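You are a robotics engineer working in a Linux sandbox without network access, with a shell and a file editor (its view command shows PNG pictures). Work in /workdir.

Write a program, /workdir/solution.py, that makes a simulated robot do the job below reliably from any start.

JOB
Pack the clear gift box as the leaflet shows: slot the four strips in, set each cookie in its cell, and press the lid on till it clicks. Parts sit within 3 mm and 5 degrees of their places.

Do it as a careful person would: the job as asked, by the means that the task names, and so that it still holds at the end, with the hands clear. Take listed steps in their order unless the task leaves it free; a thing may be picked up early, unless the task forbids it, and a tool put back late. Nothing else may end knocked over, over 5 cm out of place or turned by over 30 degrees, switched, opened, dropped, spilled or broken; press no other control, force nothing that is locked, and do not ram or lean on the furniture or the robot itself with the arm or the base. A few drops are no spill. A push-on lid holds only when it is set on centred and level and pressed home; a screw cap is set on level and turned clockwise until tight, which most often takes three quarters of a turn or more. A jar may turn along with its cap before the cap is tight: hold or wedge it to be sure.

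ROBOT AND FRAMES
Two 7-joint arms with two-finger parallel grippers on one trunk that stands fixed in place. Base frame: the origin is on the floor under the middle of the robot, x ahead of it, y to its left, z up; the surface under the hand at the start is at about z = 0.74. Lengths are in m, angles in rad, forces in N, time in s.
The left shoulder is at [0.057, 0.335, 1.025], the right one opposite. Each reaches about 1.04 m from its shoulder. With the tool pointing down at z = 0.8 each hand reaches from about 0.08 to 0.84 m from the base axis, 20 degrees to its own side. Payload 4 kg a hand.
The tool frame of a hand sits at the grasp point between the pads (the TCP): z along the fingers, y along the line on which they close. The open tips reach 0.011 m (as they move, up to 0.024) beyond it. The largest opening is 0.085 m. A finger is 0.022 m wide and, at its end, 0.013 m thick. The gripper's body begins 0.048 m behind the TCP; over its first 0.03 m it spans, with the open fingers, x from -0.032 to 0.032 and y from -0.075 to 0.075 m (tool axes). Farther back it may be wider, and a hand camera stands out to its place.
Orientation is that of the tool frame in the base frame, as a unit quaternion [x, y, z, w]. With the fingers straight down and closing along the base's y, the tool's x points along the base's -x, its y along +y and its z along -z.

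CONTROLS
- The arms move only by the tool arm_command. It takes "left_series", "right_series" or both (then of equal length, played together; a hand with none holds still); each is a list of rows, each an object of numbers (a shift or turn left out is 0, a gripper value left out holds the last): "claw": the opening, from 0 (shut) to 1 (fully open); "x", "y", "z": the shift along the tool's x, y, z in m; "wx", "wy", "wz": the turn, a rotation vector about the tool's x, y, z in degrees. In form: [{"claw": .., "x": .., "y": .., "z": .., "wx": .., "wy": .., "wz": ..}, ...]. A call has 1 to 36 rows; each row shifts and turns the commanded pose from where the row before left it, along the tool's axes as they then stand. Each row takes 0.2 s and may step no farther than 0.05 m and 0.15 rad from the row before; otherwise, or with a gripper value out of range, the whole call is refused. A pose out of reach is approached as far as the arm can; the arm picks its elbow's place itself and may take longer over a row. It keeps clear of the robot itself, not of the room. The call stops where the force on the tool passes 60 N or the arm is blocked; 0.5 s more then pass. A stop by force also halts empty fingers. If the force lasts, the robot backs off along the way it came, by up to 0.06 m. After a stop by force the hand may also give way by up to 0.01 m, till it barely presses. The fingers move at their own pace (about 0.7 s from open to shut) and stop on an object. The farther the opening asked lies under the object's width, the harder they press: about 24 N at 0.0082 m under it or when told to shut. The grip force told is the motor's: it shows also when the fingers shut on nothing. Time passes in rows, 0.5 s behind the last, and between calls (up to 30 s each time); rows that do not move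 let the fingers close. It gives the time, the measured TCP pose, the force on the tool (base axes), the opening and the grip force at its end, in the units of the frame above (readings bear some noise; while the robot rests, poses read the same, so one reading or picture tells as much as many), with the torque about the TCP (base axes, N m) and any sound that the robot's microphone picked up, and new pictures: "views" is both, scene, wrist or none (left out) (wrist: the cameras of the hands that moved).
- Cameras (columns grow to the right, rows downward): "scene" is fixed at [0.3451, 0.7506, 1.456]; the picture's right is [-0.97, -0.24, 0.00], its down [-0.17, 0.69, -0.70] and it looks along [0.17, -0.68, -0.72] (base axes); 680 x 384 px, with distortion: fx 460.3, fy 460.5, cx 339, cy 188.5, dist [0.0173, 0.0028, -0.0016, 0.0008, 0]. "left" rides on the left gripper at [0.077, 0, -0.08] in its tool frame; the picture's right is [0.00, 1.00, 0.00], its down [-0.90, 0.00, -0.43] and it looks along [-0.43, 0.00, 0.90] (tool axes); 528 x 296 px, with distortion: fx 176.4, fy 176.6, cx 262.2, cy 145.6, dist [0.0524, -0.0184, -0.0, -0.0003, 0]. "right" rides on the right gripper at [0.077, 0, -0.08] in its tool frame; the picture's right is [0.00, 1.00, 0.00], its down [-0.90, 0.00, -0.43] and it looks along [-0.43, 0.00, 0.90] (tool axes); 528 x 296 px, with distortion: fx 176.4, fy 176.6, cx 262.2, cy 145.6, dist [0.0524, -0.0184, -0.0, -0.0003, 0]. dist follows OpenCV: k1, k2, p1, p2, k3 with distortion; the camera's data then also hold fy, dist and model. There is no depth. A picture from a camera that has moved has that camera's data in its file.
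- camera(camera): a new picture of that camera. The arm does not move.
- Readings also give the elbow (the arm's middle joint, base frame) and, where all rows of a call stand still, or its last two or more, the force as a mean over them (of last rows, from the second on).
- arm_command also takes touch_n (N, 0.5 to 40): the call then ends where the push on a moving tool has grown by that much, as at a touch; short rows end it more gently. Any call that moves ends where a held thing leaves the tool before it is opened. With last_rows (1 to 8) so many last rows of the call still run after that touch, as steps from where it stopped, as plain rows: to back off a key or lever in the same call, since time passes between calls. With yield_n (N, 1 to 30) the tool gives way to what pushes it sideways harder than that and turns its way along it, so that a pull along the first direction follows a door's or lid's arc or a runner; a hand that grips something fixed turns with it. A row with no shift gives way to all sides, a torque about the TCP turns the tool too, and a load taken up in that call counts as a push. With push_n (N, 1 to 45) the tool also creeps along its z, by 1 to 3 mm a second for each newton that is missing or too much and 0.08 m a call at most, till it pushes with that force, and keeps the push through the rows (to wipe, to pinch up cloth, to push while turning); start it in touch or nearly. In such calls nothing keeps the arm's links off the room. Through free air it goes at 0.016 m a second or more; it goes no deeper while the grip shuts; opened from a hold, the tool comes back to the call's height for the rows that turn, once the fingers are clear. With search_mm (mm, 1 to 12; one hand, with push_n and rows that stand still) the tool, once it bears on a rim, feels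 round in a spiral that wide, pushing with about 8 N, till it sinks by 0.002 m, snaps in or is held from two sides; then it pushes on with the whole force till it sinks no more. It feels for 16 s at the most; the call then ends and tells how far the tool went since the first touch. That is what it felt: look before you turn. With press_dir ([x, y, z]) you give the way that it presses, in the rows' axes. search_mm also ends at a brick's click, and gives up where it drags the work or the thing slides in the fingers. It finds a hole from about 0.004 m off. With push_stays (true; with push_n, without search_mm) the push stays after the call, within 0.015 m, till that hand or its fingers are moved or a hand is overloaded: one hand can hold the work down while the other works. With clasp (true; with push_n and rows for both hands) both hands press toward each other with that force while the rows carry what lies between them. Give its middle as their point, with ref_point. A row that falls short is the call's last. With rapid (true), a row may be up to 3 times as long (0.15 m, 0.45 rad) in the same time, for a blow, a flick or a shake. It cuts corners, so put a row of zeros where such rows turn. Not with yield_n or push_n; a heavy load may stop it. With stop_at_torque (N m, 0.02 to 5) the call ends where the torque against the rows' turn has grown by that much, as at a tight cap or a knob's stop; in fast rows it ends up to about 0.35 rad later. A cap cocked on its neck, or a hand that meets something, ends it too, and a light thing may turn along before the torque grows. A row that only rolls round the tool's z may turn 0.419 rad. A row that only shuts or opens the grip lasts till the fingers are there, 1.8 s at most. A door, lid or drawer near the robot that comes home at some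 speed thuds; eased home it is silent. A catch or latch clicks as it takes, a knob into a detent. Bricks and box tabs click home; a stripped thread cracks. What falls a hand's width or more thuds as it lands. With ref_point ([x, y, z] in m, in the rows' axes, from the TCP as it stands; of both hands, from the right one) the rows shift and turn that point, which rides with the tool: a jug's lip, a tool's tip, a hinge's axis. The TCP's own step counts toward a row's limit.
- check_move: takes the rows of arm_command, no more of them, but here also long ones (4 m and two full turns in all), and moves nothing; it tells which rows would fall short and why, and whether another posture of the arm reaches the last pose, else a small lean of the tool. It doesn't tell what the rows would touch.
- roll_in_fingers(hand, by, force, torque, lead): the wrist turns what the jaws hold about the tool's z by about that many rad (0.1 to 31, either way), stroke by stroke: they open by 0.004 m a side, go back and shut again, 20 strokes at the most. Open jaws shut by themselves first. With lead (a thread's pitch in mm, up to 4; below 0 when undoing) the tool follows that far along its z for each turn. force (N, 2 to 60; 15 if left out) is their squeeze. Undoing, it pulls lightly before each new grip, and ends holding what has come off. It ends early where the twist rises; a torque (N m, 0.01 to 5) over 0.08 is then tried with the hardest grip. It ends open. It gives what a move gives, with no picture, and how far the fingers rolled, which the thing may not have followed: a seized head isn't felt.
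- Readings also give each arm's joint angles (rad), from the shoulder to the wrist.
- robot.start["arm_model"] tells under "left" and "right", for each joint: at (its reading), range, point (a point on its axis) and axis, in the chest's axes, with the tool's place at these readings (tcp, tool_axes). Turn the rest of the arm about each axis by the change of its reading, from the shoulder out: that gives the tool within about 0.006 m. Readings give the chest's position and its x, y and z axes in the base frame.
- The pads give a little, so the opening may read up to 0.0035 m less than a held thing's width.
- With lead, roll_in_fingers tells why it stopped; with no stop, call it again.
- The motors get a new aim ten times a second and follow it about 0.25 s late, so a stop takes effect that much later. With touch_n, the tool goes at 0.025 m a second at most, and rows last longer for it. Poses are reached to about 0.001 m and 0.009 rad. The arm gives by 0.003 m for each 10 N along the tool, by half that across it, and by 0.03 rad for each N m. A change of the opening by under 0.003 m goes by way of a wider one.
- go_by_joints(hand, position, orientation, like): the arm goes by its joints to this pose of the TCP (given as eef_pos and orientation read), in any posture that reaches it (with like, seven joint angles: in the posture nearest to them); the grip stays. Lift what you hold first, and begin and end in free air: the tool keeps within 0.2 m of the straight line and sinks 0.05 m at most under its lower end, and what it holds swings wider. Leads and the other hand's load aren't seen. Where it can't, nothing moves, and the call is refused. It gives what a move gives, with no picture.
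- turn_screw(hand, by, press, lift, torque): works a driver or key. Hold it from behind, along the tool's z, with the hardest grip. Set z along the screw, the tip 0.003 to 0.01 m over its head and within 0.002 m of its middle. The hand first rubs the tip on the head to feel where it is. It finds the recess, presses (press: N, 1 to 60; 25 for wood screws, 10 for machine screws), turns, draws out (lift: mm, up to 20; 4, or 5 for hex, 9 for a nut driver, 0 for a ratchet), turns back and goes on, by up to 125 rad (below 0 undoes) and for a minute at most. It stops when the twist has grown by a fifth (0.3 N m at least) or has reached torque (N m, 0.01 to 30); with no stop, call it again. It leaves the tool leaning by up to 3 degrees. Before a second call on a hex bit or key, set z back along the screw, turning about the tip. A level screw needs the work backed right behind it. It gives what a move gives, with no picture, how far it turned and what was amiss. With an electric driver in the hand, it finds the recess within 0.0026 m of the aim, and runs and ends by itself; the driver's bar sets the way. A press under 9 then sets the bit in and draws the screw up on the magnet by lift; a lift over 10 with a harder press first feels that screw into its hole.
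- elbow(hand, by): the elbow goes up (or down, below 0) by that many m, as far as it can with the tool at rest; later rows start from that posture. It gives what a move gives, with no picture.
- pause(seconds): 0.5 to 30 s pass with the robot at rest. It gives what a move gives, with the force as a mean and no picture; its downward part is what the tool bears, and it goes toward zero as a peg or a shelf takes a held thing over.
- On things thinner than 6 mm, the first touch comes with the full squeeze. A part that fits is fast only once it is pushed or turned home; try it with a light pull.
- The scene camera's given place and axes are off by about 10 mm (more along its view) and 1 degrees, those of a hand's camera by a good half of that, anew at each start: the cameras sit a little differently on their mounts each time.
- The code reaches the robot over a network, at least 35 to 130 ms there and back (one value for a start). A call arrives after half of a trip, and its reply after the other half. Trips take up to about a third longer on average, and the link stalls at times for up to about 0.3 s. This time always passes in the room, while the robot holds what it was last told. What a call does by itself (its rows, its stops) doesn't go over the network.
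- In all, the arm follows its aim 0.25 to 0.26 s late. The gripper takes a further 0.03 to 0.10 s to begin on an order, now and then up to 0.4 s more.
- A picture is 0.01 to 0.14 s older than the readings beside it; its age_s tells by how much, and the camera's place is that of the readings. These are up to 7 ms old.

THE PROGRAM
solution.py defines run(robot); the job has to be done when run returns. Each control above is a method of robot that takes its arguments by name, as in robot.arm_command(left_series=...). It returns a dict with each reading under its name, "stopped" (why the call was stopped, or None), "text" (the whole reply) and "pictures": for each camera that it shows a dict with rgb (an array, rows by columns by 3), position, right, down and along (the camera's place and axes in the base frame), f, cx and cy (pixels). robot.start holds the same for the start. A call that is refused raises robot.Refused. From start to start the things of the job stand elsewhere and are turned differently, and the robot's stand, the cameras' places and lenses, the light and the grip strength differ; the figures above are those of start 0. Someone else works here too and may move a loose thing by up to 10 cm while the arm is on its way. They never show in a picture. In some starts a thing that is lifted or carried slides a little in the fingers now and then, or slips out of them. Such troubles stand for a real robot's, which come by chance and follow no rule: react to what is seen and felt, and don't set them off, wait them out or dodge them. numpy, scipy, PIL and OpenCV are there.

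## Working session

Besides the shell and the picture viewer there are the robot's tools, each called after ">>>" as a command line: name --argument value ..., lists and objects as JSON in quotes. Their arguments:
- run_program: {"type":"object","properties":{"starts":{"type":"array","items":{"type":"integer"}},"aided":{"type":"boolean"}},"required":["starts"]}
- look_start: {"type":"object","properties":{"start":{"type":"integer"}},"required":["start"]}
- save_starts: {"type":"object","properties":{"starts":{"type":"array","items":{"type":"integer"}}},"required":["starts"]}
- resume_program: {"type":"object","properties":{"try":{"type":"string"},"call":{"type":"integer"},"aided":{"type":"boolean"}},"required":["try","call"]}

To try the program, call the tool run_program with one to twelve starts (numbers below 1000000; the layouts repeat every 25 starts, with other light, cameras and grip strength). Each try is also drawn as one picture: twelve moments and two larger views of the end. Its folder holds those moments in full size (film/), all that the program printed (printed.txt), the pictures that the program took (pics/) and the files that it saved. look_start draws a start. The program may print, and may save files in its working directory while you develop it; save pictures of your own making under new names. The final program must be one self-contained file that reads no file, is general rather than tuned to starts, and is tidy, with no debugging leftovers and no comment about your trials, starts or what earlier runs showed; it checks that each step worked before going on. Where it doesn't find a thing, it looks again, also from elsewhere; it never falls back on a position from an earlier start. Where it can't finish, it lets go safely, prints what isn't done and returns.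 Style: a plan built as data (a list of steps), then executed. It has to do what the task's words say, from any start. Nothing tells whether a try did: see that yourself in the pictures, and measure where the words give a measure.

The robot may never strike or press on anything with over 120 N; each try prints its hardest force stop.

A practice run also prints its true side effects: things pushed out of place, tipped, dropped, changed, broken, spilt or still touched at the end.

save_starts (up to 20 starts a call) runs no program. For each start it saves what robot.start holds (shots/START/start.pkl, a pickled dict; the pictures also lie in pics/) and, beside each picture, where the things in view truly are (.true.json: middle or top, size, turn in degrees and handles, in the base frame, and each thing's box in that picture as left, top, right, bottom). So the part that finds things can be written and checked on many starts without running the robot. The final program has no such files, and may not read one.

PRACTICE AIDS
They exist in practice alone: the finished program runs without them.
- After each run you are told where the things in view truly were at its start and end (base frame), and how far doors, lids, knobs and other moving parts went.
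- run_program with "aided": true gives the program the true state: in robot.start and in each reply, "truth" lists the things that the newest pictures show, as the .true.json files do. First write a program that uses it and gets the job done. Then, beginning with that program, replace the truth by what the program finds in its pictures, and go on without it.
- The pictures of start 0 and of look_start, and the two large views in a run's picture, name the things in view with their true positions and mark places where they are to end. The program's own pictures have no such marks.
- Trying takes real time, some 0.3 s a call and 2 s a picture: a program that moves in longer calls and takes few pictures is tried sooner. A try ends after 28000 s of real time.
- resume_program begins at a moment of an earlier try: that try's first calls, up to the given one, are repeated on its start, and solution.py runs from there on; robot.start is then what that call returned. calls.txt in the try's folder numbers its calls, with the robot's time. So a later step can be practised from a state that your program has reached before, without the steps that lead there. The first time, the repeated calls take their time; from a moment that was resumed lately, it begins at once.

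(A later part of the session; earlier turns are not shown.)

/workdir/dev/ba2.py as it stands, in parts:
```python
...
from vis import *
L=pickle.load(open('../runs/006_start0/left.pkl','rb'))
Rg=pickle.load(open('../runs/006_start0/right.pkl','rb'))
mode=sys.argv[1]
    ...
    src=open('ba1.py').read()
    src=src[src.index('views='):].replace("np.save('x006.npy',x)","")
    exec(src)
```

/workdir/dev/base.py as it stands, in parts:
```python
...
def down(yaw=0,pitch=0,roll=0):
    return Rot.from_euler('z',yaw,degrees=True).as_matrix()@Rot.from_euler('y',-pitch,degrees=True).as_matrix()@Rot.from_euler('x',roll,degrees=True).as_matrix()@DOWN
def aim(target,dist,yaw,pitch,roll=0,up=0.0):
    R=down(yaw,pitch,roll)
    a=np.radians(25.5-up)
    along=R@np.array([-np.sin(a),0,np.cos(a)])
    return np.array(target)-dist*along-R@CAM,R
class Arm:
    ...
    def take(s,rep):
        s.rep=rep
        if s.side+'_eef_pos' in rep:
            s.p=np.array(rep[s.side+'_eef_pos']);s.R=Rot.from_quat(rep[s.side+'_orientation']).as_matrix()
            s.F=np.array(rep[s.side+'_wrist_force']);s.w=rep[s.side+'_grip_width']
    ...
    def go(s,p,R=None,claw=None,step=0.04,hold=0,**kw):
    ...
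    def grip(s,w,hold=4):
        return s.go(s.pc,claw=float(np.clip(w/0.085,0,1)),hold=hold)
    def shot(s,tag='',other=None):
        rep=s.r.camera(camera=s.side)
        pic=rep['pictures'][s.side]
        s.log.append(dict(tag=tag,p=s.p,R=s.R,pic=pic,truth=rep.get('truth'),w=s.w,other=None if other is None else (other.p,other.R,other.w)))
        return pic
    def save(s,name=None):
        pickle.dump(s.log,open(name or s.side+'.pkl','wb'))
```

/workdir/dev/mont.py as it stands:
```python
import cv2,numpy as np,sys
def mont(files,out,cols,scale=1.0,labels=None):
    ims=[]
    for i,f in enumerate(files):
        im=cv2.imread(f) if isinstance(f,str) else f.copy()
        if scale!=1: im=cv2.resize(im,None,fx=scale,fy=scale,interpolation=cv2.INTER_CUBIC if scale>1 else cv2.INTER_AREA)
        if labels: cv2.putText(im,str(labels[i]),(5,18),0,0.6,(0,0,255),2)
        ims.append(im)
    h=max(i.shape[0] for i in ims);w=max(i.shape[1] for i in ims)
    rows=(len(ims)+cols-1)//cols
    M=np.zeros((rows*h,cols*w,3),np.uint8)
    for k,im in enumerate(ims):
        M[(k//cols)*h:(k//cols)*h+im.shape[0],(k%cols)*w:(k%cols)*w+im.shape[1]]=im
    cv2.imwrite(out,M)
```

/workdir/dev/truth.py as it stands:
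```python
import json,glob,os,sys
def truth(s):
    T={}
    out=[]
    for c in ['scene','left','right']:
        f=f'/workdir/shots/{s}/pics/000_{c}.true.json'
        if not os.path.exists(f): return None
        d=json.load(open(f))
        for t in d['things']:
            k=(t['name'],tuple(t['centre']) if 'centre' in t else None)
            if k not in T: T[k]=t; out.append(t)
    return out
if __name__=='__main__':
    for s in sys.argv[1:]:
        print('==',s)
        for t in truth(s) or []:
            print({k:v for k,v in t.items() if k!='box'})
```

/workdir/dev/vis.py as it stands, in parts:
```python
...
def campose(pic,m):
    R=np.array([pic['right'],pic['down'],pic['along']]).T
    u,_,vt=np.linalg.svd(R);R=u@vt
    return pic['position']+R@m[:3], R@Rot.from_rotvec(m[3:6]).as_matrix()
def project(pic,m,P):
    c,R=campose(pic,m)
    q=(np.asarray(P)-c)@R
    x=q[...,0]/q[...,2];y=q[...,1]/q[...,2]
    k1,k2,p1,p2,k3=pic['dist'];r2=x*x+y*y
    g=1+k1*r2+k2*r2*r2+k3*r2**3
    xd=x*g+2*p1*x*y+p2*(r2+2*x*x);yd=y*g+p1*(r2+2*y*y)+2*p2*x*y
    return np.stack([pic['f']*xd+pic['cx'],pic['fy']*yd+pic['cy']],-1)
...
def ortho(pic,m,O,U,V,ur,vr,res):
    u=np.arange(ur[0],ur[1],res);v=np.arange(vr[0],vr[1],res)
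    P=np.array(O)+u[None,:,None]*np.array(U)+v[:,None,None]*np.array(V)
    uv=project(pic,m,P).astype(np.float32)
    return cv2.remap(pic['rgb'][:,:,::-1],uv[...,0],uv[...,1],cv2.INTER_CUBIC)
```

```bash
cd /workdir/dev; cat > ba3.py <<'E'
from vis import *
import sys
def fitbox(pics,m,box,free='mb',h=0.0772,ranges=(10,5,2.5,2.5),extra=False):
    t=np.r_[np.linspace(-.068,-.04,8),np.linspace(-.012,.012,7),np.linspace(.04,.068,8)]
    x=np.r_[m,box,h,0,0,0]
    def edges(x,t):
        cx,cy,z,yaw,h=x[6:11];out=[]
        for k in range(4):
            a=yaw+k*np.pi/2
            n=np.array([np.cos(a),np.sin(a),0]);d=np.array([-n[1],n[0],0])
            out.append((np.array([cx,cy,z])+n*h+t[:,None]*d,n))
        return out
    def proj(pic,x,P):
        p=dict(pic);p['f']=pic['f']*(1+x[11]);p['fy']=pic['fy']*(1+x[11]);p['cx']=pic['cx']+x[12]*100;p['cy']=pic['cy']+x[13]*100
        return project(p,x[:6],P)
    F=([0,1,2,3,4,5] if 'm' in free else [])+[6,7,9]+([8] if 'z' in free else [])+([10] if 'h' in free else [])+([11,12,13] if 'k' in free else [])
    for rng in ranges:
        obs=[]
        for vi,pic in enumerate(pics):
            g=pic['rgb'].astype(float);g=cv2.GaussianBlur(g[...,0],(0,0),0.6)
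            for e,(P,n) in enumerate(edges(x,t)):
                uv=proj(pic,x,P);tan=proj(pic,x,P+1e-4*np.array([-n[1],n[0],0]))-uv
                tan/=np.linalg.norm(tan,axis=1)[:,None];nn=np.c_[tan[:,1],-tan[:,0]]
                nn*=np.sign(((proj(pic,x,P+1e-4*n)-uv)*nn).sum(1))[:,None]
                s=np.arange(-rng,rng+.01,.125)
                S=uv[:,None]+s[None,:,None]*nn[:,None]
                f=lambda d:map_coordinates(g,[S[...,1]+d*nn[:,None,1],S[...,0]+d*nn[:,None,0]],order=1,mode='nearest')
                G=f(-1)-f(1);j=G.argmax(1);o=f(2.5)
                for i in range(len(t)):
                    if G[i,j[i]]>15 and 0<j[i]<len(s)-1 and o[i,j[i]]>65 and 3<uv[i,0]<524 and 3<uv[i,1]<292:
                        w=np.maximum(G[i]-0.6*G[i,j[i]],0)*(abs(s-s[j[i]])<2)
                        obs.append((vi,e,t[i],*(uv[i]+(w@s)/w.sum()*nn[i]),*nn[i]))
        obs=np.array(obs)
        def res(y):
            z=x.copy();z[F]=y
            r=np.zeros(len(obs))
            for vi,pic in enumerate(pics):
                for e in range(4):
                    I=(obs[:,0]==vi)&(obs[:,1]==e)
                    if I.any(): r[I]=((proj(pic,z,edges(z,obs[I,2])[e][0])-obs[I,3:5])*obs[I,5:7]).sum(1)
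            return r
        sol=least_squares(res,x[F],loss='soft_l1' if rng>4 else 'cauchy',f_scale=0.3,x_scale=1e-3);x[F]=sol.x
    r=sol.fun
    print(free,len(obs),round(np.median(abs(r)),3),x[:3]*1e3,np.degrees(x[3:6]),x[6:9]*1000,round(np.degrees(x[9]),3),round(x[10]*1000,2),x[11:]*100)
    return x
if __name__=='__main__':
    L=pickle.load(open('../runs/006_start0/left.pkl','rb'))
    Rg=pickle.load(open('../runs/006_start0/right.pkl','rb'))
    x=np.load('x006.npy')
    for k,V in enumerate([L,Rg]):
        pics=[l['pic'] for l in V if l['tag']=='box']
        for fr in ['mzhk','mzh','mz']:
            y=fitbox(pics,x[6*k:6*k+6],x[12:16],fr)
        np.save(f'y006_{k}.npy',y)
    y=np.load('y006_0.npy')
    for l in L[12:16]: fitbox([l['pic']],y[:6],y[6:10],'z')
    # wall elevations
    m=y[:6];C=y[6:9].copy();C[2]=0.74;yaw=y[9]
    from mont import mont
    ims=[]
    for vi,k in [(12,0),(13,2),(14,1),(15,3)]:
        a=yaw+k*np.pi/2;n=np.array([np.cos(a),np.sin(a),0]);d=np.array([-n[1],n[0],0])
        for hh in (0.078,0.072):
            im=ortho(L[vi]['pic'],m,C+n*hh,d,[0,0,-1],(-0.045,0.045),(-0.045,0.002),1e-4)
            for z in range(0,45,5): cv2.line(im,(0,450-z*10),(25,450-z*10),(0,0,255),1); cv2.putText(im,str(z),(28,455-z*10),0,.45,(0,0,255))
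            for u in range(-40,45,5): cv2.line(im,(450+u*10,455),(450+u*10,470),(0,0,255),1)
            ims.append(im)
    mont(ims[:4],'m1.png',2)
    ims=[]
    for vi,k,sg in [(12,3,1),(13,3,-1),(14,2,1),(15,2,-1)]:
        a=yaw+k*np.pi/2;n=np.array([np.cos(a),np.sin(a),0]);d=np.array([-n[1],n[0],0])
        im=ortho(L[vi]['pic'],m,C+[0,0,0.02],d,-n,(-0.045,0.045),(-0.09,-0.06),1e-4)
        for u in range(-40,45,5): cv2.line(im,(450+u*10,285),(450+u*10,300),(0,0,255),1)
        for z in range(60,90,5): cv2.line(im,(0,900-z*10),(25,900-z*10),(0,0,255),1); cv2.putText(im,str(z),(28,905-z*10),0,.45,(0,0,255))
        ims.append(im)
    mont(ims,'m2.png',2)
E
python3 ba3.py
```

```text
mzhk 1104 0.106 [-2.3793 -4.5398  0.3702] [ 0.1283 -0.1969  0.2899] [452.1537 119.3995 745.0611] 3.67 76.59 [ 0.9237 -0.3129 -0.157 ]
mzh 1104 0.111 [-2.3627 -4.2767  0.0503] [ 0.0928 -0.1252  0.2778] [452.2013 119.406  745.3148] 3.697 77.28 [0. 0. 0.]
mz 1104 0.111 [-2.3517 -4.2959  0.2662] [ 0.0942 -0.1279  0.2801] [452.2057 119.4061 745.3088] 3.694 77.2 [0. 0. 0.]
mzhk 639 0.093 [ -2.506    4.8731 -11.6744] [-0.6114 -0.4472  0.1329] [453.5837 118.7027 744.588 ] 3.216 76.99 [ 1.1655 -1.0058 -0.15  ]
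mzh 639 0.104 [ -2.585    5.3339 -11.8996] [-0.6316 -0.136  -0.033 ] [453.5812 118.6475 744.9858] 3.402 77.78 [0. 0. 0.]
mz 639 0.101 [ -2.5238   5.0741 -10.3444] [-0.6375 -0.1453 -0.0306] [453.568  118.6588 745.0358] 3.398 77.2 [0. 0. 0.]
z 71 0.103 [-2.3517 -4.2959  0.2662] [ 0.0942 -0.1279  0.2801] [452.251  119.6352 745.3305] 3.693 77.2 [0. 0. 0.]
z 70 0.103 [-2.3517 -4.2959  0.2662] [ 0.0942 -0.1279  0.2801] [451.768  119.4031 745.4343] 3.717 77.2 [0. 0. 0.]
z 71 0.126 [-2.3517 -4.2959  0.2662] [ 0.0942 -0.1279  0.2801] [449.4136 119.8643 745.3153] 3.771 77.2 [0. 0. 0.]
z 73 0.099 [-2.3517 -4.2959  0.2662] [ 0.0942 -0.1279  0.2801] [452.1935 119.4776 745.7279] 3.715 77.2 [0. 0. 0.]
```

View /workdir/dev/m1.png

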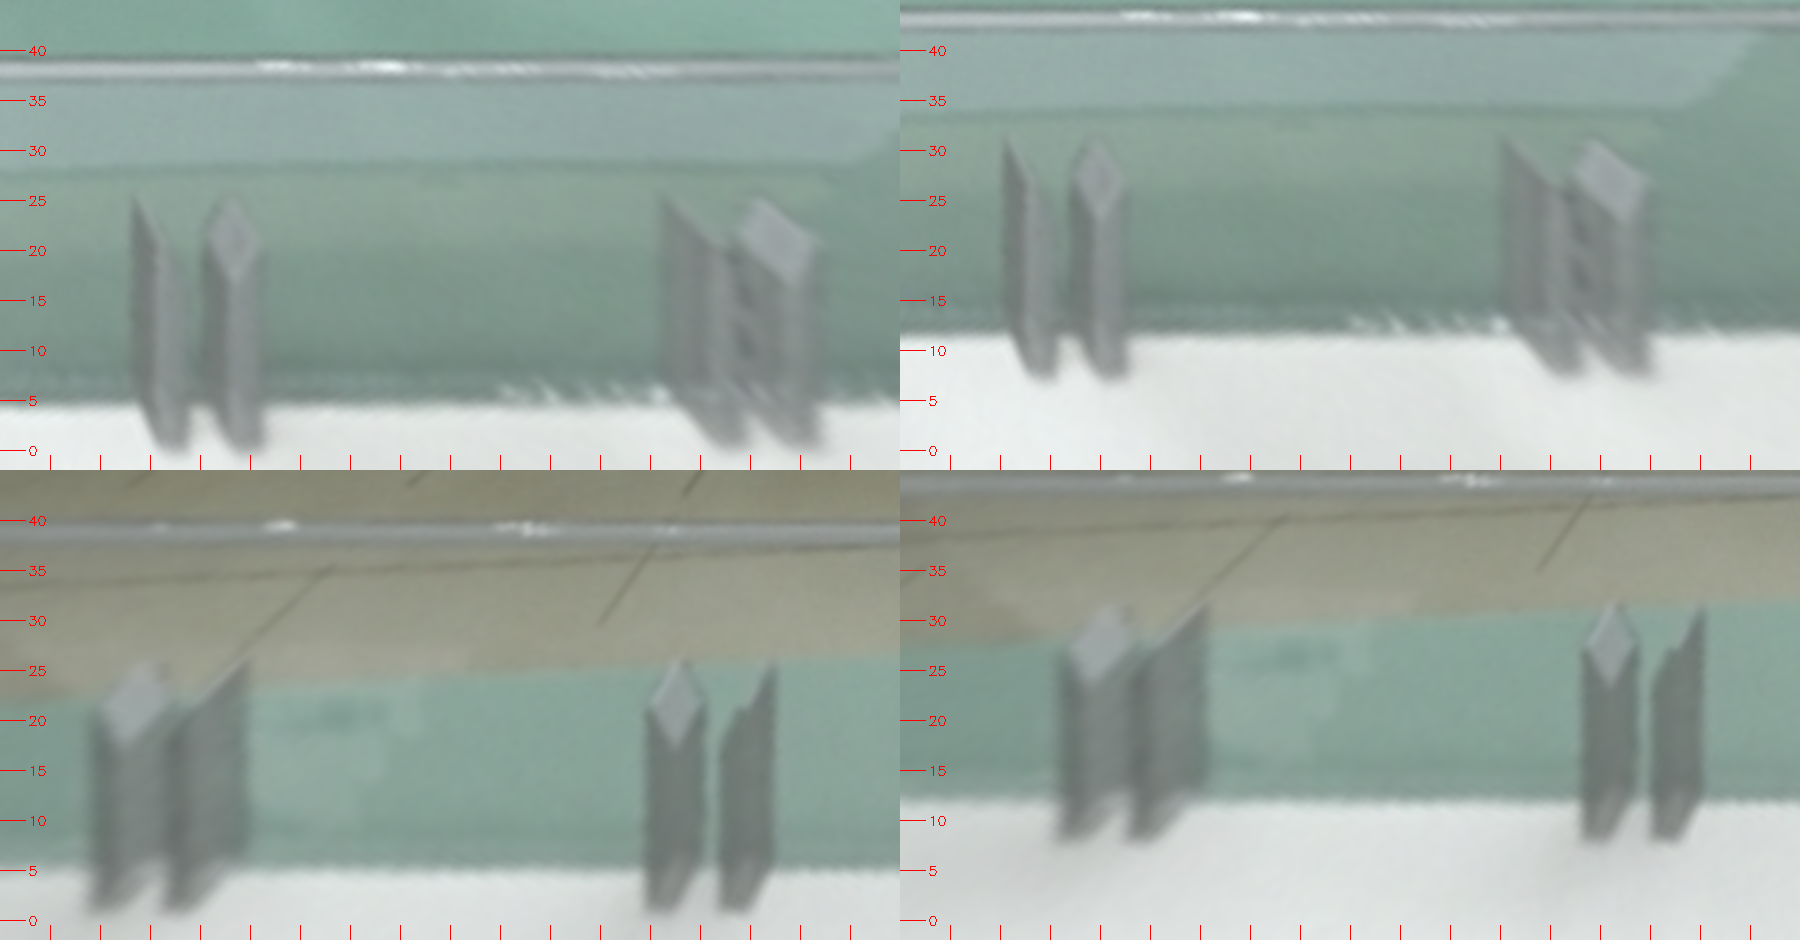

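View /workdir/dev/m2.png

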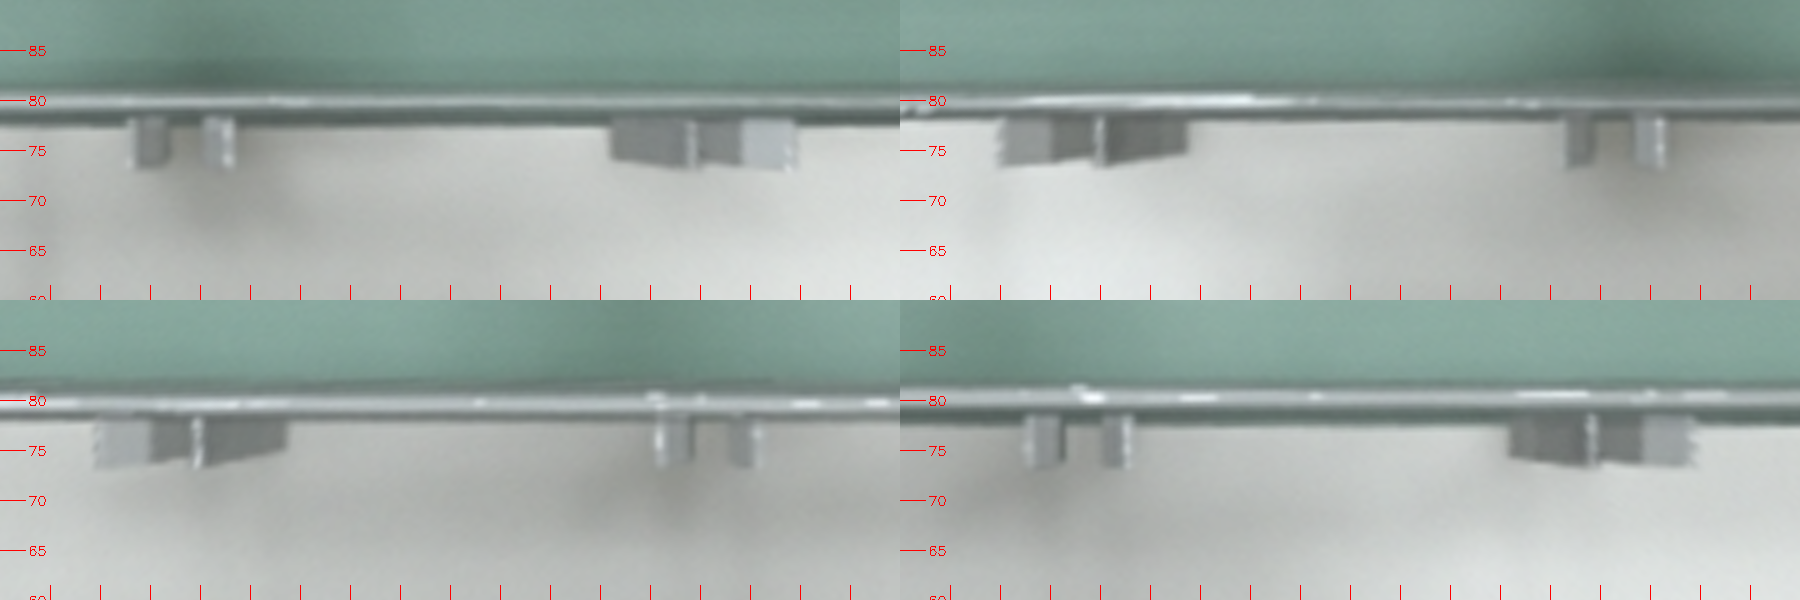

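```bash
cd /workdir/dev; cat > geo1.py <<'E'
from vis import *
from mont import mont
L4=pickle.load(open('../runs/004_start0/left.pkl','rb'))
L6=pickle.load(open('../runs/006_start0/left.pkl','rb'))
m=np.load('y006_0.npy')[:6]
def elev(pic,C,d,ur,zr,res=1e-4):
    im=ortho(pic,m,[C[0],C[1],0.74],d,[0,0,-1],ur,(-zr[1],-zr[0]),res)
    H,W=im.shape[:2]
    for z in range(0,int(zr[1]*1000),5):
        y=int((zr[1]-z/1000)/res);cv2.line(im,(0,y),(20,y),(0,255,255),1); cv2.putText(im,str(z),(22,y+5),0,.45,(0,255,255))
    for u in range(-100,100,5):
        x=int((u/1000-ur[0])/res);cv2.line(im,(x,H-12),(x,H),(0,255,255),1)
        if u%10==0: cv2.putText(im,str(u),(x-10,H-15),0,.45,(0,255,255))
    return im
a=np.radians(108);d=np.array([np.cos(a),np.sin(a),0]);n=np.array([d[1],-d[0],0])
ims=[elev(L4[7]['pic'],np.array([0.632,0.225,0])-0.0015*n,d,(-.085,.085),(0,.04)),elev(L6[18]['pic'],np.array([0.727,0.255,0])-0.0015*n,d,(-.085,.085),(0,.04)),elev(L4[15-1]['pic'],np.array([0.632,0.225,0])-0.0015*n,d,(-.085,.085),(0,.04))]
mont(ims,'m1.png',1)
ims=[]
for l,C in [(L4[14],[0.686,0.074]),(L4[14],[0.622,0.092]),(L4[15],[0.447,-0.039]),(L4[15],[0.371,-0.147]),(L6[14],[0.622,0.092]),(L6[12],[0.622,0.092])]:
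    c,_=campose(l['pic'],m);v=np.array([C[0],C[1],0.75])-c;print(np.degrees(np.arctan2(-v[2],np.hypot(*v[:2]))))
    v/=np.linalg.norm(v);u=np.cross(v,[0,0,1]);u/=np.linalg.norm(u);w=np.cross(v,u)
    ims.append(ortho(l['pic'],m,[C[0],C[1],0.753],u,w,(-.025,.025),(-.025,.025),1.6e-4))
mont(ims,'m2.png',6)
E
python3 geo1.py
```

```text
31.06477419132196
47.49873847364887
48.55732581313045
40.80265810531458
24.362370547449473
30.029956223850892
```

View /workdir/dev/m1.png

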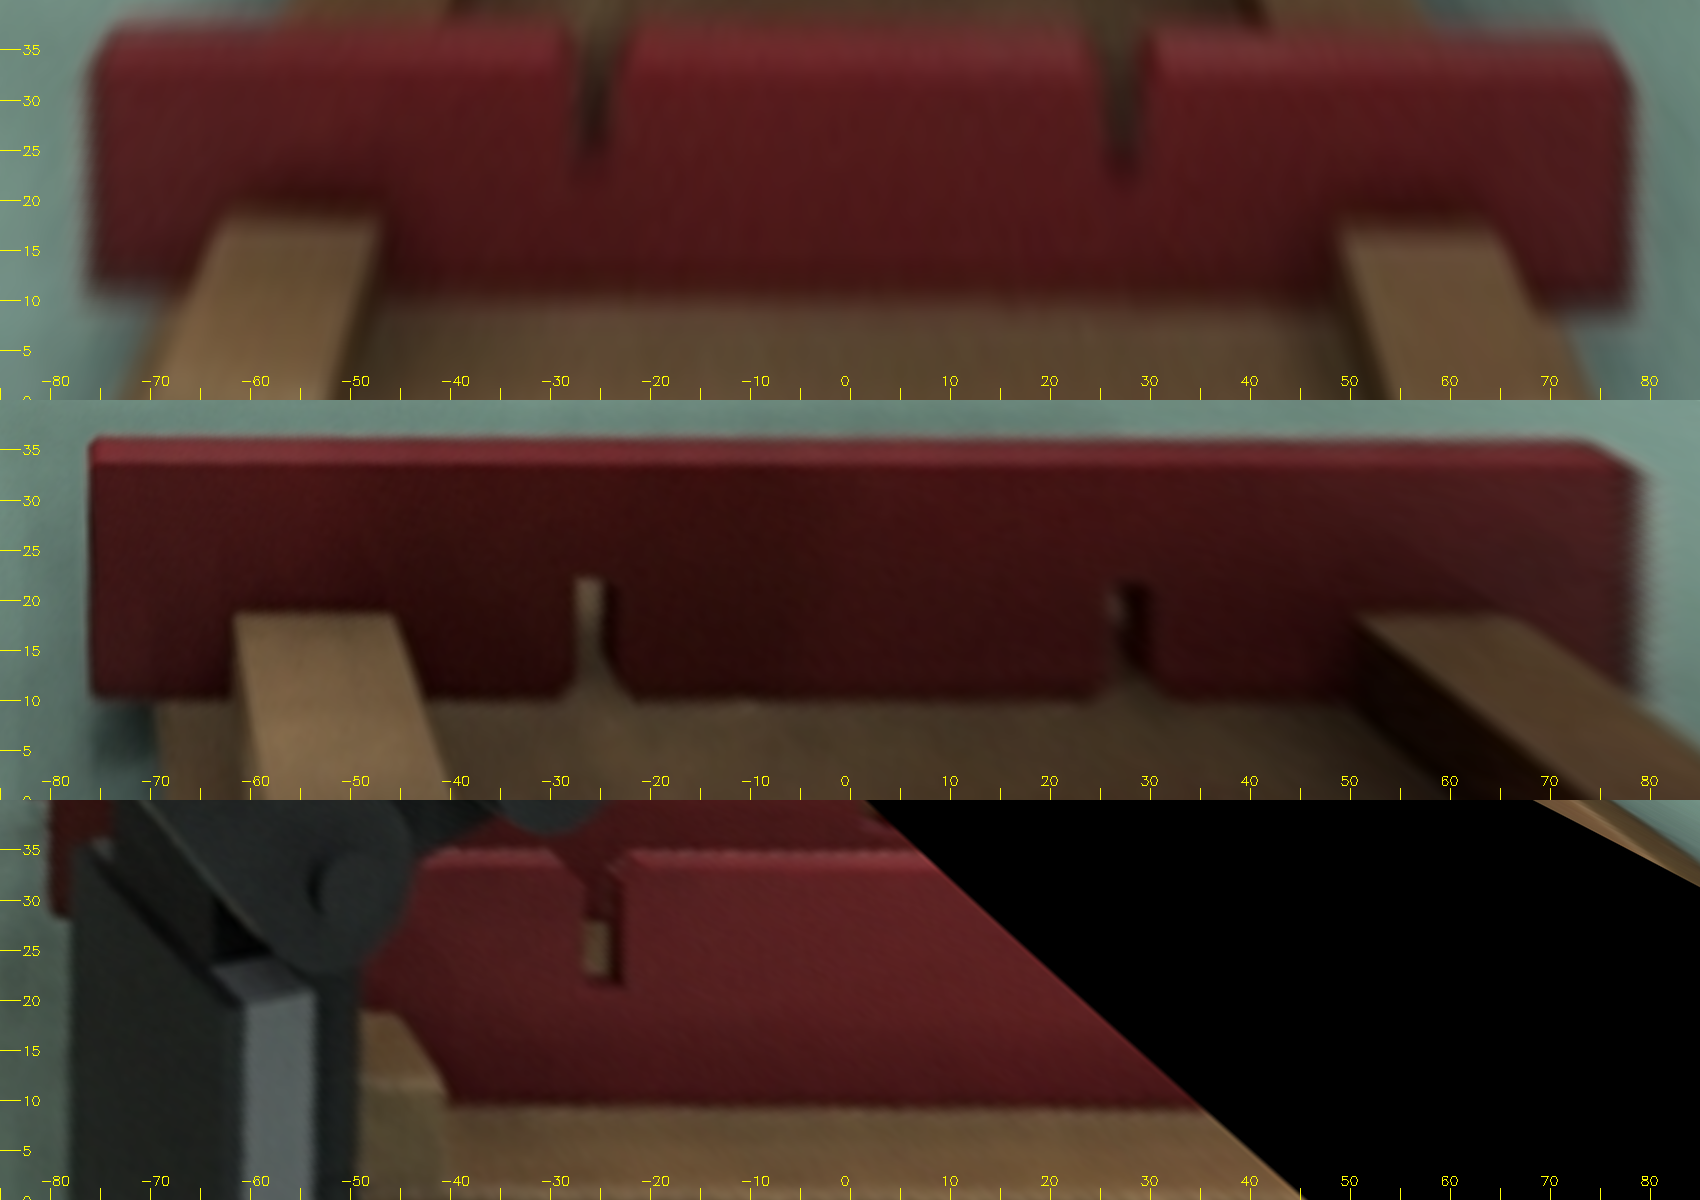

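View /workdir/dev/m2.png

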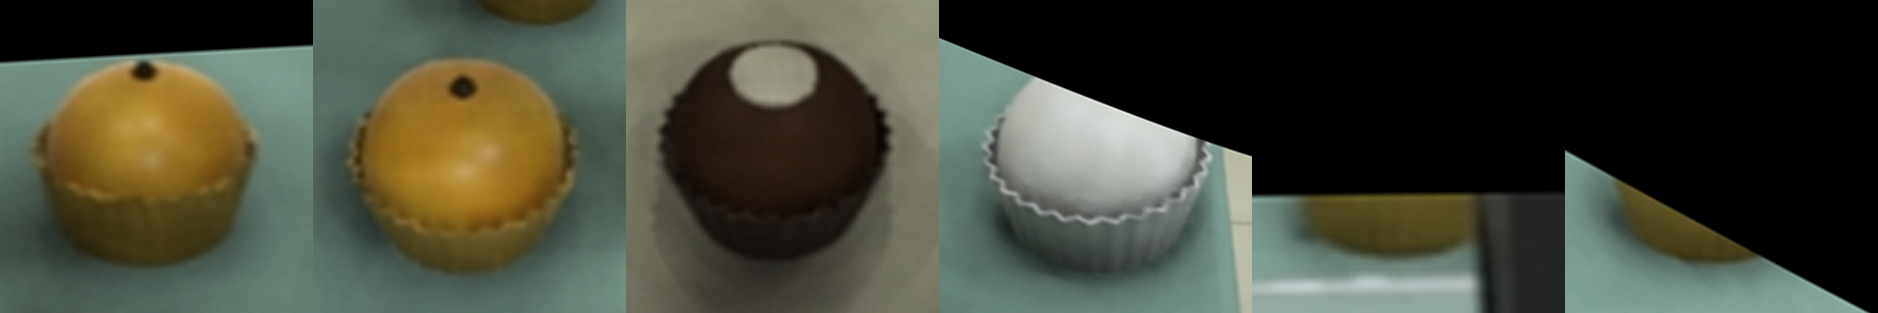

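```bash
cd /workdir; cat > dev/explore5.py <<'E'
def run(robot):
    L=Arm(robot,'left');L.verbose=False
    for w in [0,0.02,0.035,0.05,0.085]:
        L.go([0.58,0.45,0.80],down(0),claw=w/0.085,hold=3)
        L.go([0.58,0.45,0.772])
        r=L.go([0.58,0.45,0.742],step=0.001,touch_n=3);print('w',w,L.w,'touch z',L.p[2],L.F)
    L.go([0.58,0.45,0.85])
    c=[0.622,0.092]
    L.go([c[0],c[1],0.85],down(90),claw=0.045/0.085)
    for z in [0.786,0.784,0.782,0.780,0.778,0.776,0.774,0.772,0.768]:
        L.go([c[0],c[1],z],claw=0.045/0.085,hold=2)
        r=L.grip(0.015);print('z',z,L.p[2],'w',L.w,r['left_finger_force'],L.F)
        L.grip(0.045)
    L.go([c[0],c[1],0.85])
    L.go([0.495,0.342,0.85],down(2))
    for z in [0.798,0.79,0.785,0.78,0.775]:
        L.go([0.495,0.342,z],claw=0.045/0.085,hold=2)
        r=L.grip(0.0);print('knob z',z,L.p[2],'w',L.w,r['left_finger_force'],L.F)
        L.grip(0.045)
    L.go([0.495,0.342,0.85])
    for yaw,pitch,roll,d in [(0,-15,0,.2),(0,25,0,.2),(90,-15,0,.2),(45,20,0,.2),(180,-15,0,.2)]:
        L.go(*aim([0.495,0.342,0.75],d,yaw,pitch,roll,up=8)); L.shot('lid')
    L.save()
E
cat dev/base.py dev/explore5.py > solution.py
cat > dev/reach.py <<'E'
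from truth import *
import numpy as np
SL=np.array([0.057,0.335]);SR=np.array([0.057,-0.335])
for s in range(25):
    T=truth(s)
    if not T: continue
    b=np.array([t for t in T if 'gift' in t['name']][0]['centre'][:2])
    st=np.array([t['centre'][:2] for t in T if 'divider' in t['name']])
    ck=np.array([t['centre'][:2] for t in T if t['name'].endswith('cookie')])
    d=lambda p,S:(np.linalg.norm(p-S,axis=-1)*1000).astype(int)
    print(s,'box L',d(b,SL),'R',d(b,SR),'strip',d(st,SL).max(),'ck',' '.join(f'{a}/{c}' for a,c in sorted(zip(d(ck,SL),d(ck,SR)))), 'mind',int(1000*min(np.linalg.norm(a-c) for i,a in enumerate(ck) for c in ck[:i])), 'tobox',int(1000*np.abs(ck-b).max(1).min()))
E
cd dev; python3 reach.py
```

```text
0 box L 451 R 602 strip 674 ck 540/489 575/365 615/606 615/708 645/405 681/750 719/521 727/708 853/754 mind 66 tobox 127
1 box L 458 R 442 strip 597 ck 561/548 629/220 634/347 649/423 715/272 728/529 806/455 879/579 907/670 mind 76 tobox 141
2 box L 447 R 556 strip 625 ck 527/395 578/620 605/401 641/481 649/331 674/689 752/502 820/584 877/727 mind 77 tobox 127
4 box L 421 R 502 strip 594 ck 471/319 568/399 608/629 655/433 673/295 687/675 716/385 727/508 848/683 mind 79 tobox 146
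7 box L 499 R 589 strip 675 ck 572/423 638/487 658/634 681/346 752/711 756/408 789/475 790/770 879/603 mind 59 tobox 128
8 box L 407 R 517 strip 625 ck 581/560 583/248 609/323 651/511 664/266 723/386 779/469 795/643 834/551 mind 79 tobox 147
9 box L 479 R 657 strip 704 ck 606/528 636/732 658/424 669/641 710/623 728/547 739/799 800/650 900/720 mind 58 tobox 148
10 box L 453 R 632 strip 696 ck 493/426 582/494 635/567 635/698 640/405 688/497 721/695 811/635 857/709 mind 73 tobox 162
11 box L 469 R 683 strip 725 ck 617/647 673/713 694/555 698/833 762/782 774/849 779/628 852/723 882/801 mind 71 tobox 155
12 box L 365 R 563 strip 560 ck 444/417 472/334 515/399 521/595 558/660 588/553 601/639 634/445 708/490 mind 60 tobox 137
13 box L 495 R 713 strip 715 ck 558/605 598/453 643/803 662/505 667/672 722/814 762/611 794/666 885/811 mind 55 tobox 147
15 box L 470 R 598 strip 694 ck 547/391 604/473 667/518 681/705 684/396 752/494 801/554 845/774 917/738 mind 63 tobox 198
16 box L 492 R 641 strip 713 ck 567/422 651/627 663/718 721/695 727/544 755/815 787/617 790/732 878/711 mind 68 tobox 149
17 box L 554 R 640 strip 733 ck 643/385 685/460 716/594 720/686 762/568 775/453 785/797 871/610 944/782 mind 74 tobox 127
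18 box L 406 R 523 strip 566 ck 490/394 530/455 543/337 569/599 589/396 625/317 657/506 732/479 812/561 mind 73 tobox 136
19 box L 475 R 700 strip 705 ck 529/446 634/492 657/681 657/777 710/558 755/630 761/888 804/691 807/845 mind 63 tobox 169
20 box L 446 R 558 strip 651 ck 554/398 659/693 660/619 710/344 721/604 745/548 749/715 756/440 822/576 mind 79 tobox 175
21 box L 562 R 594 strip 717 ck 558/416 691/712 705/500 766/659 787/504 803/808 854/684 918/670 935/764 mind 87 tobox 131
22 box L 522 R 495 strip 662 ck 653/340 679/266 702/456 738/344 766/509 799/591 818/464 895/597 947/678 mind 68 tobox 192
```

>>> run_program --starts '[0]'

```text
start 0: the program ran to its end; ended at 120 s after 72 calls; force stops 0; side effects: none; picture: runs/008_start0/film.png
truly, at the start (base frame, m): clear gift box middle [0.453, 0.119, 0.758], turned -87.0 degrees; red divider strip middle [0.632, 0.225, 0.76], turned -72.0 degrees; red divider strip middle [0.664, 0.235, 0.76], turned -72.0 degrees; red divider strip middle [0.695, 0.245, 0.76], turned -72.0 degrees; red divider strip middle [0.727, 0.255, 0.76], turned -72.0 degrees; white sugar cookie middle [0.371, -0.147, 0.753], turned -7.0 degrees; yellow pineapple cookie middle [0.556, -0.184, 0.753], turned 94.0 degrees; yellow pineapple cookie middle [0.568, -0.008, 0.757], turned -157.0 degrees; yellow pineapple cookie middle [0.686, 0.074, 0.753], turned -41.0 degrees; yellow pineapple cookie middle [0.622, 0.092, 0.753], turned 75.0 degrees; brown cocoa cookie middle [0.447, -0.039, 0.757], turned 90.0 degrees; brown cocoa cookie middle [0.435, -0.188, 0.753], turned -86.0 degrees; brown cocoa cookie middle [0.692, -0.021, 0.757], turned 144.0 degrees; brown cocoa cookie middle [0.78, -0.119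, 0.753], turned -171.0 degrees; clear square lid middle [0.495, 0.342, 0.76], turned 2.0 degrees; blue grooved ring middle [0.533, -0.281, 0.765], turned -90.0 degrees
truly, at the end (base frame, m): clear gift box middle [0.453, 0.119, 0.758], turned -87.0 degrees; red divider strip middle [0.632, 0.225, 0.76], turned -72.0 degrees; red divider strip middle [0.664, 0.235, 0.76], turned -72.0 degrees; red divider strip middle [0.695, 0.245, 0.76], turned -72.0 degrees; red divider strip middle [0.727, 0.255, 0.76], turned -72.0 degrees; white sugar cookie middle [0.371, -0.147, 0.753], turned -7.0 degrees; yellow pineapple cookie middle [0.556, -0.184, 0.753], turned 94.0 degrees; yellow pineapple cookie middle [0.568, -0.008, 0.757], turned -157.0 degrees; yellow pineapple cookie middle [0.686, 0.074, 0.753], turned -41.0 degrees; yellow pineapple cookie middle [0.622, 0.09, 0.753], turned 64.0 degrees; brown cocoa cookie middle [0.447, -0.039, 0.757], turned 90.0 degrees; brown cocoa cookie middle [0.435, -0.188, 0.753], turned -86.0 degrees; brown cocoa cookie middle [0.692, -0.021, 0.757], turned 144.0 degrees; brown cocoa cookie middle [0.78, -0.119, 0.753], turned -171.0 degrees; clear square lid middle [0.496, 0.342, 0.76], turned 1.0 degrees; wooden strip rack middle [0.679, 0.24, 0.749], turned -72.0 degrees
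left go [0.58  0.45  0.742] e [-0.4 -0.1 21.8] deg [ 0.11  0.11 -0.11] stopped in row 11 (left hand): the force on the tool changed by as much as was asked; the commanded pose now lies on the row's line, as far along as the tool got F [-0.6  0.   0.1] w 0.0 t 6.3 []
w 0 0.0 touch z 0.7638 [-0.6  0.   0.1]
left go [0.58  0.45  0.742] e [ 0.9  0.2 32.2] deg [ 0.    0.11 -0.11] stopped in row 4 (left hand): the force on the tool changed by as much as was asked; the commanded pose now lies on the row's line, as far along as the tool got F [-0.9  0.   3.1] w 0.0198 t 10.0 []
w 0.02 0.0198 touch z 0.7742 [-0.9  0.   3.1]
left go [0.58  0.45  0.742] e [ 0.3 -0.4 32.6] deg [-0.23 -0.11  0.34] stopped in row 3 (left hand): the force on the tool changed by as much as was asked; the commanded pose now lies on the row's line, as far along as the tool got F [-0.9  0.   2.1] w 0.0349 t 13.5 []
w 0.035 0.0349 touch z 0.7746 [-0.9  0.   2.1]
left go [0.58  0.45  0.742] e [-0.9 -0.3 30.8] deg [-0.23 -0.11 -0.11] stopped in row 3 (left hand): the force on the tool changed by as much as was asked; the commanded pose now lies on the row's line, as far along as the tool got F [-0.1  0.1  0.1] w 0.0498 t 16.9 []
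w 0.05 0.0498 touch z 0.7728 [-0.1  0.1  0.1]
left go [0.58  0.45  0.742] e [ 0.5  0.9 21. ] deg [ 0.23  0.   -0.11] stopped in row 11 (left hand): the force on the tool changed by as much as was asked; the commanded pose now lies on the row's line, as far along as the tool got F [-0.4  0.5  0.8] w 0.0851 t 22.0 []
w 0.085 0.0851 touch z 0.763 [-0.4  0.5  0.8]
z 0.786 0.7879 w 0.0155 0.5 [ 0.3 -0.1  3.3]
left go [0.622 0.092 0.784] e [ 4.  -0.8  6.5] deg [ 0.24 -0.89  0.32] stopped in row 5 (left hand): the held thing left the tool; the commanded pose is now the measured one F [ 0.4  0.1 -0.1] w 0.0149 t 35.4 []
z 0.784 0.7905 w 0.0149 0.0 [ 0.4  0.1 -0.1]
z 0.782 0.7873 w 0.0163 3.3 [-0.3 -0.1  7.5]
z 0.78 0.7827 w 0.0257 23.0 [0.1 1.2 4.2]
z 0.778 0.7803 w 0.0279 24.2 [-0.8  0.3  2.9]
z 0.776 0.7794 w 0.0295 24.0 [0.2 0.3 4.3]
z 0.774 0.7746 w 0.0343 23.9 [-0.2  0.4  0.5]
z 0.772 0.7716 w 0.0344 23.2 [0.4 0.6 0.8]
z 0.768 0.7678 w 0.0344 23.9 [ 0.5 -0.2  1. ]
knob z 0.798 0.8036 w 0.0002 14.1 [0.2 0.9 8.7]
knob z 0.79 0.7894 w 0.0267 23.4 [ 0.5 -1.1  0.4]
knob z 0.785 0.784 w 0.0268 24.1 [ 0.6 -0.4  0.4]
knob z 0.78 0.7787 w 0.0268 23.6 [0.  0.  1.2]
knob z 0.775 0.7749 w 0.0378 23.2 [-1.3  0.1  2.3]
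```

```bash
cd /workdir; cat $(ls -d runs/* | tail -1)/printed.txt | sed 's/  */ /g' | grep -v "^left go"
```

```text
w 0 0.0 touch z 0.7638 [-0.6 0. 0.1]
w 0.02 0.0198 touch z 0.7742 [-0.9 0. 3.1]
w 0.035 0.0349 touch z 0.7746 [-0.9 0. 2.1]
w 0.05 0.0498 touch z 0.7728 [-0.1 0.1 0.1]
w 0.085 0.0851 touch z 0.763 [-0.4 0.5 0.8]
z 0.786 0.7879 w 0.0155 0.5 [ 0.3 -0.1 3.3]
z 0.784 0.7905 w 0.0149 0.0 [ 0.4 0.1 -0.1]
z 0.782 0.7873 w 0.0163 3.3 [-0.3 -0.1 7.5]
z 0.78 0.7827 w 0.0257 23.0 [0.1 1.2 4.2]
z 0.778 0.7803 w 0.0279 24.2 [-0.8 0.3 2.9]
z 0.776 0.7794 w 0.0295 24.0 [0.2 0.3 4.3]
z 0.774 0.7746 w 0.0343 23.9 [-0.2 0.4 0.5]
z 0.772 0.7716 w 0.0344 23.2 [0.4 0.6 0.8]
z 0.768 0.7678 w 0.0344 23.9 [ 0.5 -0.2 1. ]
knob z 0.798 0.8036 w 0.0002 14.1 [0.2 0.9 8.7]
knob z 0.79 0.7894 w 0.0267 23.4 [ 0.5 -1.1 0.4]
knob z 0.785 0.784 w 0.0268 24.1 [ 0.6 -0.4 0.4]
knob z 0.78 0.7787 w 0.0268 23.6 [0. 0. 1.2]
knob z 0.775 0.7749 w 0.0378 23.2 [-1.3 0.1 2.3]
```

```bash
cd /workdir/dev; cat > kin.py <<'E'
import numpy as np,pickle
from scipy.spatial.transform import Rotation as Rot
np.set_printoptions(precision=3,suppress=True,linewidth=200)
def fk(M,q,chest=np.array([0,0,1.025])):
    R=np.eye(3);t=np.zeros(3);pts=[];axs=[]
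    for i in range(7):
        a=np.array(M['axis'][i]);a=a/np.linalg.norm(a);p=np.array(M['point'][i])
        pts.append(R@p+t+chest);axs.append(R@a)
        Ri=Rot.from_rotvec(a*(q[i]-M['at'][i])).as_matrix()
        t=t+R@(p-Ri@p);R=R@Ri
    return R@np.array(M['tcp'])+t+chest,R@np.array(M['tool_axes']).T,np.array(pts),np.array(axs)
if __name__=='__main__':
    for s in list(range(25))+[25,26,27]:
        d=pickle.load(open(f'/workdir/shots/{s}/start.pkl','rb'))
        o=[]
        for h in['left','right']:
            M=d['arm_model'][h]
            p,R,pts,_=fk(M,M['at']);o+=[np.array(M['at']).round(1),((p-d[h+'_eef_pos'])*1000).round(1)]
        print(s,*o)
    for h in['left','right']:
        M=d['arm_model'][h];p,R,pts,ax=fk(M,np.zeros(7));print(h,p,pts,ax,R,sep='\n')
E
python3 kin.py | sed 's/  */ /g'
```

```text
0 [-0.5 0.5 -1.1 1.5 0.5 1.4 2.5] [-0.2 0. 0. ] [-0. 0.6 -0.7 1.3 0.4 1.4 2.5] [-0.1 0. 0.2]
1 [ 0.3 0.5 -0.4 1.4 0.2 1.3 2.4] [0.1 0.2 0.2] [ 2.1 -0.7 1.4 1.6 0.7 1.7 2.4] [0. 0. 0.3]
2 [-0.4 0.6 -1.2 1.4 0.5 1.5 2.4] [ 0. -0.1 0.2] [-0.5 0.3 -1.1 1.6 0.3 1.4 2.5] [ 0.2 -0.1 0.2]
3 [-0.5 0.6 -1.2 1.4 0.6 1.5 2.4] [0. 0. 0.2] [-0.5 0.3 -1.1 1.6 0.3 1.4 2.5] [0. 0.1 0.2]
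4 [ 0. 0.2 -0.4 1.5 0.1 1.4 2.7] [0. 0.1 0.2] [-0.1 0.6 -0.8 1.4 0.4 1.3 2.5] [0.3 0. 0.3]
5 [-0.1 0.5 -0.7 1.3 0.3 1.4 2.5] [0. 0.2 0.1] [-0.5 0.5 -1.1 1.5 0.5 1.4 2.5] [0. 0.1 0.2]
6 [ 0.3 0.4 -0.4 1.4 0.1 1.4 2.5] [0. 0.1 0.3] [-0.7 0.6 -1.4 1.5 0.6 1.5 2.4] [0.2 0.1 0.5]
7 [-0.2 0.6 -0.8 1.5 0.4 1.3 2.5] [0.1 0.2 0.2] [-0.5 0.6 -1.2 1.5 0.5 1.4 2.4] [0.1 0. 0.2]
8 [ 0.3 0.4 -0.4 1.4 0.1 1.4 2.5] [-0.1 -0.1 0.2] [-0.5 0.5 -1.2 1.4 0.5 1.5 2.5] [0. 0.1 0.1]
9 [-0.1 0.4 -0.7 1.4 0.3 1.4 2.6] [0. 0. 0.1] [ 0. 0.4 -0.7 1.4 0.2 1.4 2.4] [0. 0.1 0.3]
10 [ 2.4 -0.8 1.4 1.5 0.8 1.7 2.2] [0. 0. 0.1] [ 0.3 0.4 -0.4 1.3 0.1 1.5 2.5] [-0.1 0.1 0.2]
11 [-0.8 0.7 -1.6 1.6 0.7 1.6 2.4] [0.1 0. 0.1] [ 0.1 0.4 -0.5 1.3 0.2 1.5 2.5] [0.1 0. 0.1]
12 [-0.4 0.4 -0.8 1.4 0.3 1.5 2.7] [ 0. 0.1 -0.1] [ 0.1 0.4 -0.6 1.4 0.2 1.4 2.4] [-0.2 0.1 0.3]
13 [ 0.6 0.5 1.1 1.4 -0.4 1.5 -2.7] [0.1 0.1 0.3] [-0. 0.6 -0.7 1.3 0.4 1.4 2.5] [0.3 0. 0.1]
14 [-0.1 0.5 -0.6 1.4 0.3 1.4 2.6] [ 0. -0.3 0.2] [-0.2 0.3 -0.8 1.5 0.2 1.4 2.5] [0.1 0.3 0.3]
15 [-0.2 0.5 -0.8 1.5 0.4 1.3 2.5] [0. 0. 0.2] [-0.6 0.6 -1.2 1.5 0.5 1.4 2.6] [0. 0.2 0.1]
16 [-0.7 0.5 -1.2 1.6 0.5 1.4 2.5] [0.2 0.2 0.4] [ 0. 0.6 -0.7 1.3 0.4 1.4 2.5] [0.2 0.2 0.2]
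17 [-0.2 0.2 -0.6 1.6 0.1 1.4 2.6] [0. 0.1 0.1] [-0.6 0.6 -1.4 1.5 0.6 1.5 2.4] [0.1 0.1 0.3]
18 [-0.1 0.4 -0.6 1.4 0.3 1.4 2.6] [0. 0. 0.2] [-0.3 0.6 -1. 1.5 0.5 1.4 2.4] [-0.1 0.2 0.3]
19 [-0.7 0.4 -1.2 1.5 0.4 1.5 2.6] [-0.1 0.1 0.1] [-0.1 0.6 -0.8 1.4 0.4 1.3 2.4] [-0.1 0.1 0.3]
20 [-0.2 0.4 -0.7 1.4 0.3 1.4 2.7] [0. 0.1 0.3] [-0.6 0.6 -1.4 1.5 0.6 1.5 2.4] [0.2 0.1 0.4]
21 [-0.5 0.5 -1. 1.6 0.5 1.3 2.5] [ 0. -0.1 0.1] [-0.1 0.3 -0.8 1.5 0.2 1.4 2.5] [0.1 0. 0.2]
22 [ 0.4 0.4 -0.3 1.3 0.1 1.4 2.5] [0. 0.1 0.2] [ 0. 0.6 0.7 1.3 -0.4 1.4 -2.5] [0.3 0.2 0.3]
23 [-0.4 0.5 -0.9 1.6 0.4 1.2 2.5] [0.1 0.2 0.1] [-0.1 0.5 -0.8 1.4 0.4 1.4 2.5] [0. 0. 0.3]
24 [ 0. 0.6 -0.7 1.3 0.4 1.3 2.5] [ 0.2 0.2 -0. ] [-0.6 0.6 -1.1 1.4 0.5 1.4 2.6] [-0.1 0.1 -0. ]
25 [-0.3 0.4 -0.8 1.4 0.3 1.4 2.6] [-0.2 0.2 0.1] [-0.1 0.6 -0.7 1.4 0.4 1.3 2.5] [0.2 0. 0.2]
26 [ 0.1 0.6 -0.6 1.3 0.3 1.3 2.5] [ 0. -0.1 0.2] [-0.7 0.6 -1.4 1.5 0.6 1.6 2.4] [0.3 0. 0.2]
27 [ 0.1 0.3 -0.4 1.5 0.1 1.3 2.5] [0. 0.2 0.3] [-0.5 0.6 -1.2 1.4 0.5 1.5 2.5] [0. 0.2 0.2]
left
[0.06 0.329 2.07 ]
[[0.06 0.33 0.897]
 [0.06 0.335 1.025]
 [0.06 0.342 1.235]
 [0.06 0.335 1.446]
 [0.06 0.329 1.654]
 [0.06 0.329 1.76 ]
 [0.06 0.329 1.928]]
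[[ 0. 0. -1.]
 [-0. 1. 0.]
 [-0. -0. 1.]
 [ 0. 1. -0.]
 [-0. 0. 1.]
 [ 0. 1. -0.]
 [-0. -0. 1.]]
[[-1. 0. -0.]
 [-0. -1. -0.]
 [-0. -0. 1.]]
right
[ 0.06 -0.329 2.07 ]
[[ 0.06 -0.33 0.897]
 [ 0.06 -0.335 1.025]
 [ 0.06 -0.342 1.235]
 [ 0.06 -0.335 1.446]
 [ 0.06 -0.329 1.654]
 [ 0.06 -0.329 1.76 ]
 [ 0.06 -0.329 1.928]]
[[ 0. 0. 1.]
 [ 0. 1. 0.]
 [-0. 0. -1.]
 [ 0. 1. -0.]
 [-0. -0. -1.]
 [-0. 1. -0.]
 [-0. -0. -1.]]
[[-1. -0. 0.]
 [ 0. -1. 0.]
 [ 0. 0. 1.]]
```

```bash
cd /workdir; cat > dev/explore6.py <<'E'
def run(robot):
    L=Arm(robot,'left');Rr=Arm(robot,'right');L.verbose=Rr.verbose=False
    for A,sg in((L,1),(Rr,-1)):
        p=[0.52,sg*0.33,1.0];R=down(sg*90,-15)
        rep=robot.go_by_joints(hand=A.side,position=p,orientation=list(Rot.from_matrix(R).as_quat()),like=[-0.4,0.55,-0.7,1.4,0.35,1.4,1.1])
        A.take(rep);A.pc,A.Rc=np.array(p),R
        print(A.side,rep['time'],rep[A.side+'_joint angles'],rep[A.side+'_elbow'],A.p,rep['stopped'])
    L.go([0.52,0.42,1.0],claw=1);L.shot('survey')
    L.go([0.52,0.2,1.0]);L.shot('survey')
    L.go([0.52,0.42,1.0])
    Rr.shot('survey')
    Rr.go([0.52,-0.1,1.0]);Rr.shot('survey')
    print(Rr.rep['right_joint angles'],L.rep['left_joint angles'])
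    sc=robot.camera(camera='scene')
    pickle.dump(dict(L=L.log,R=Rr.log,scene=sc['pictures']['scene'],truth=sc.get('truth')),open('survey.pkl','wb'))
E
cat dev/base.py dev/explore6.py > solution.py
```

```text
(no output)
```

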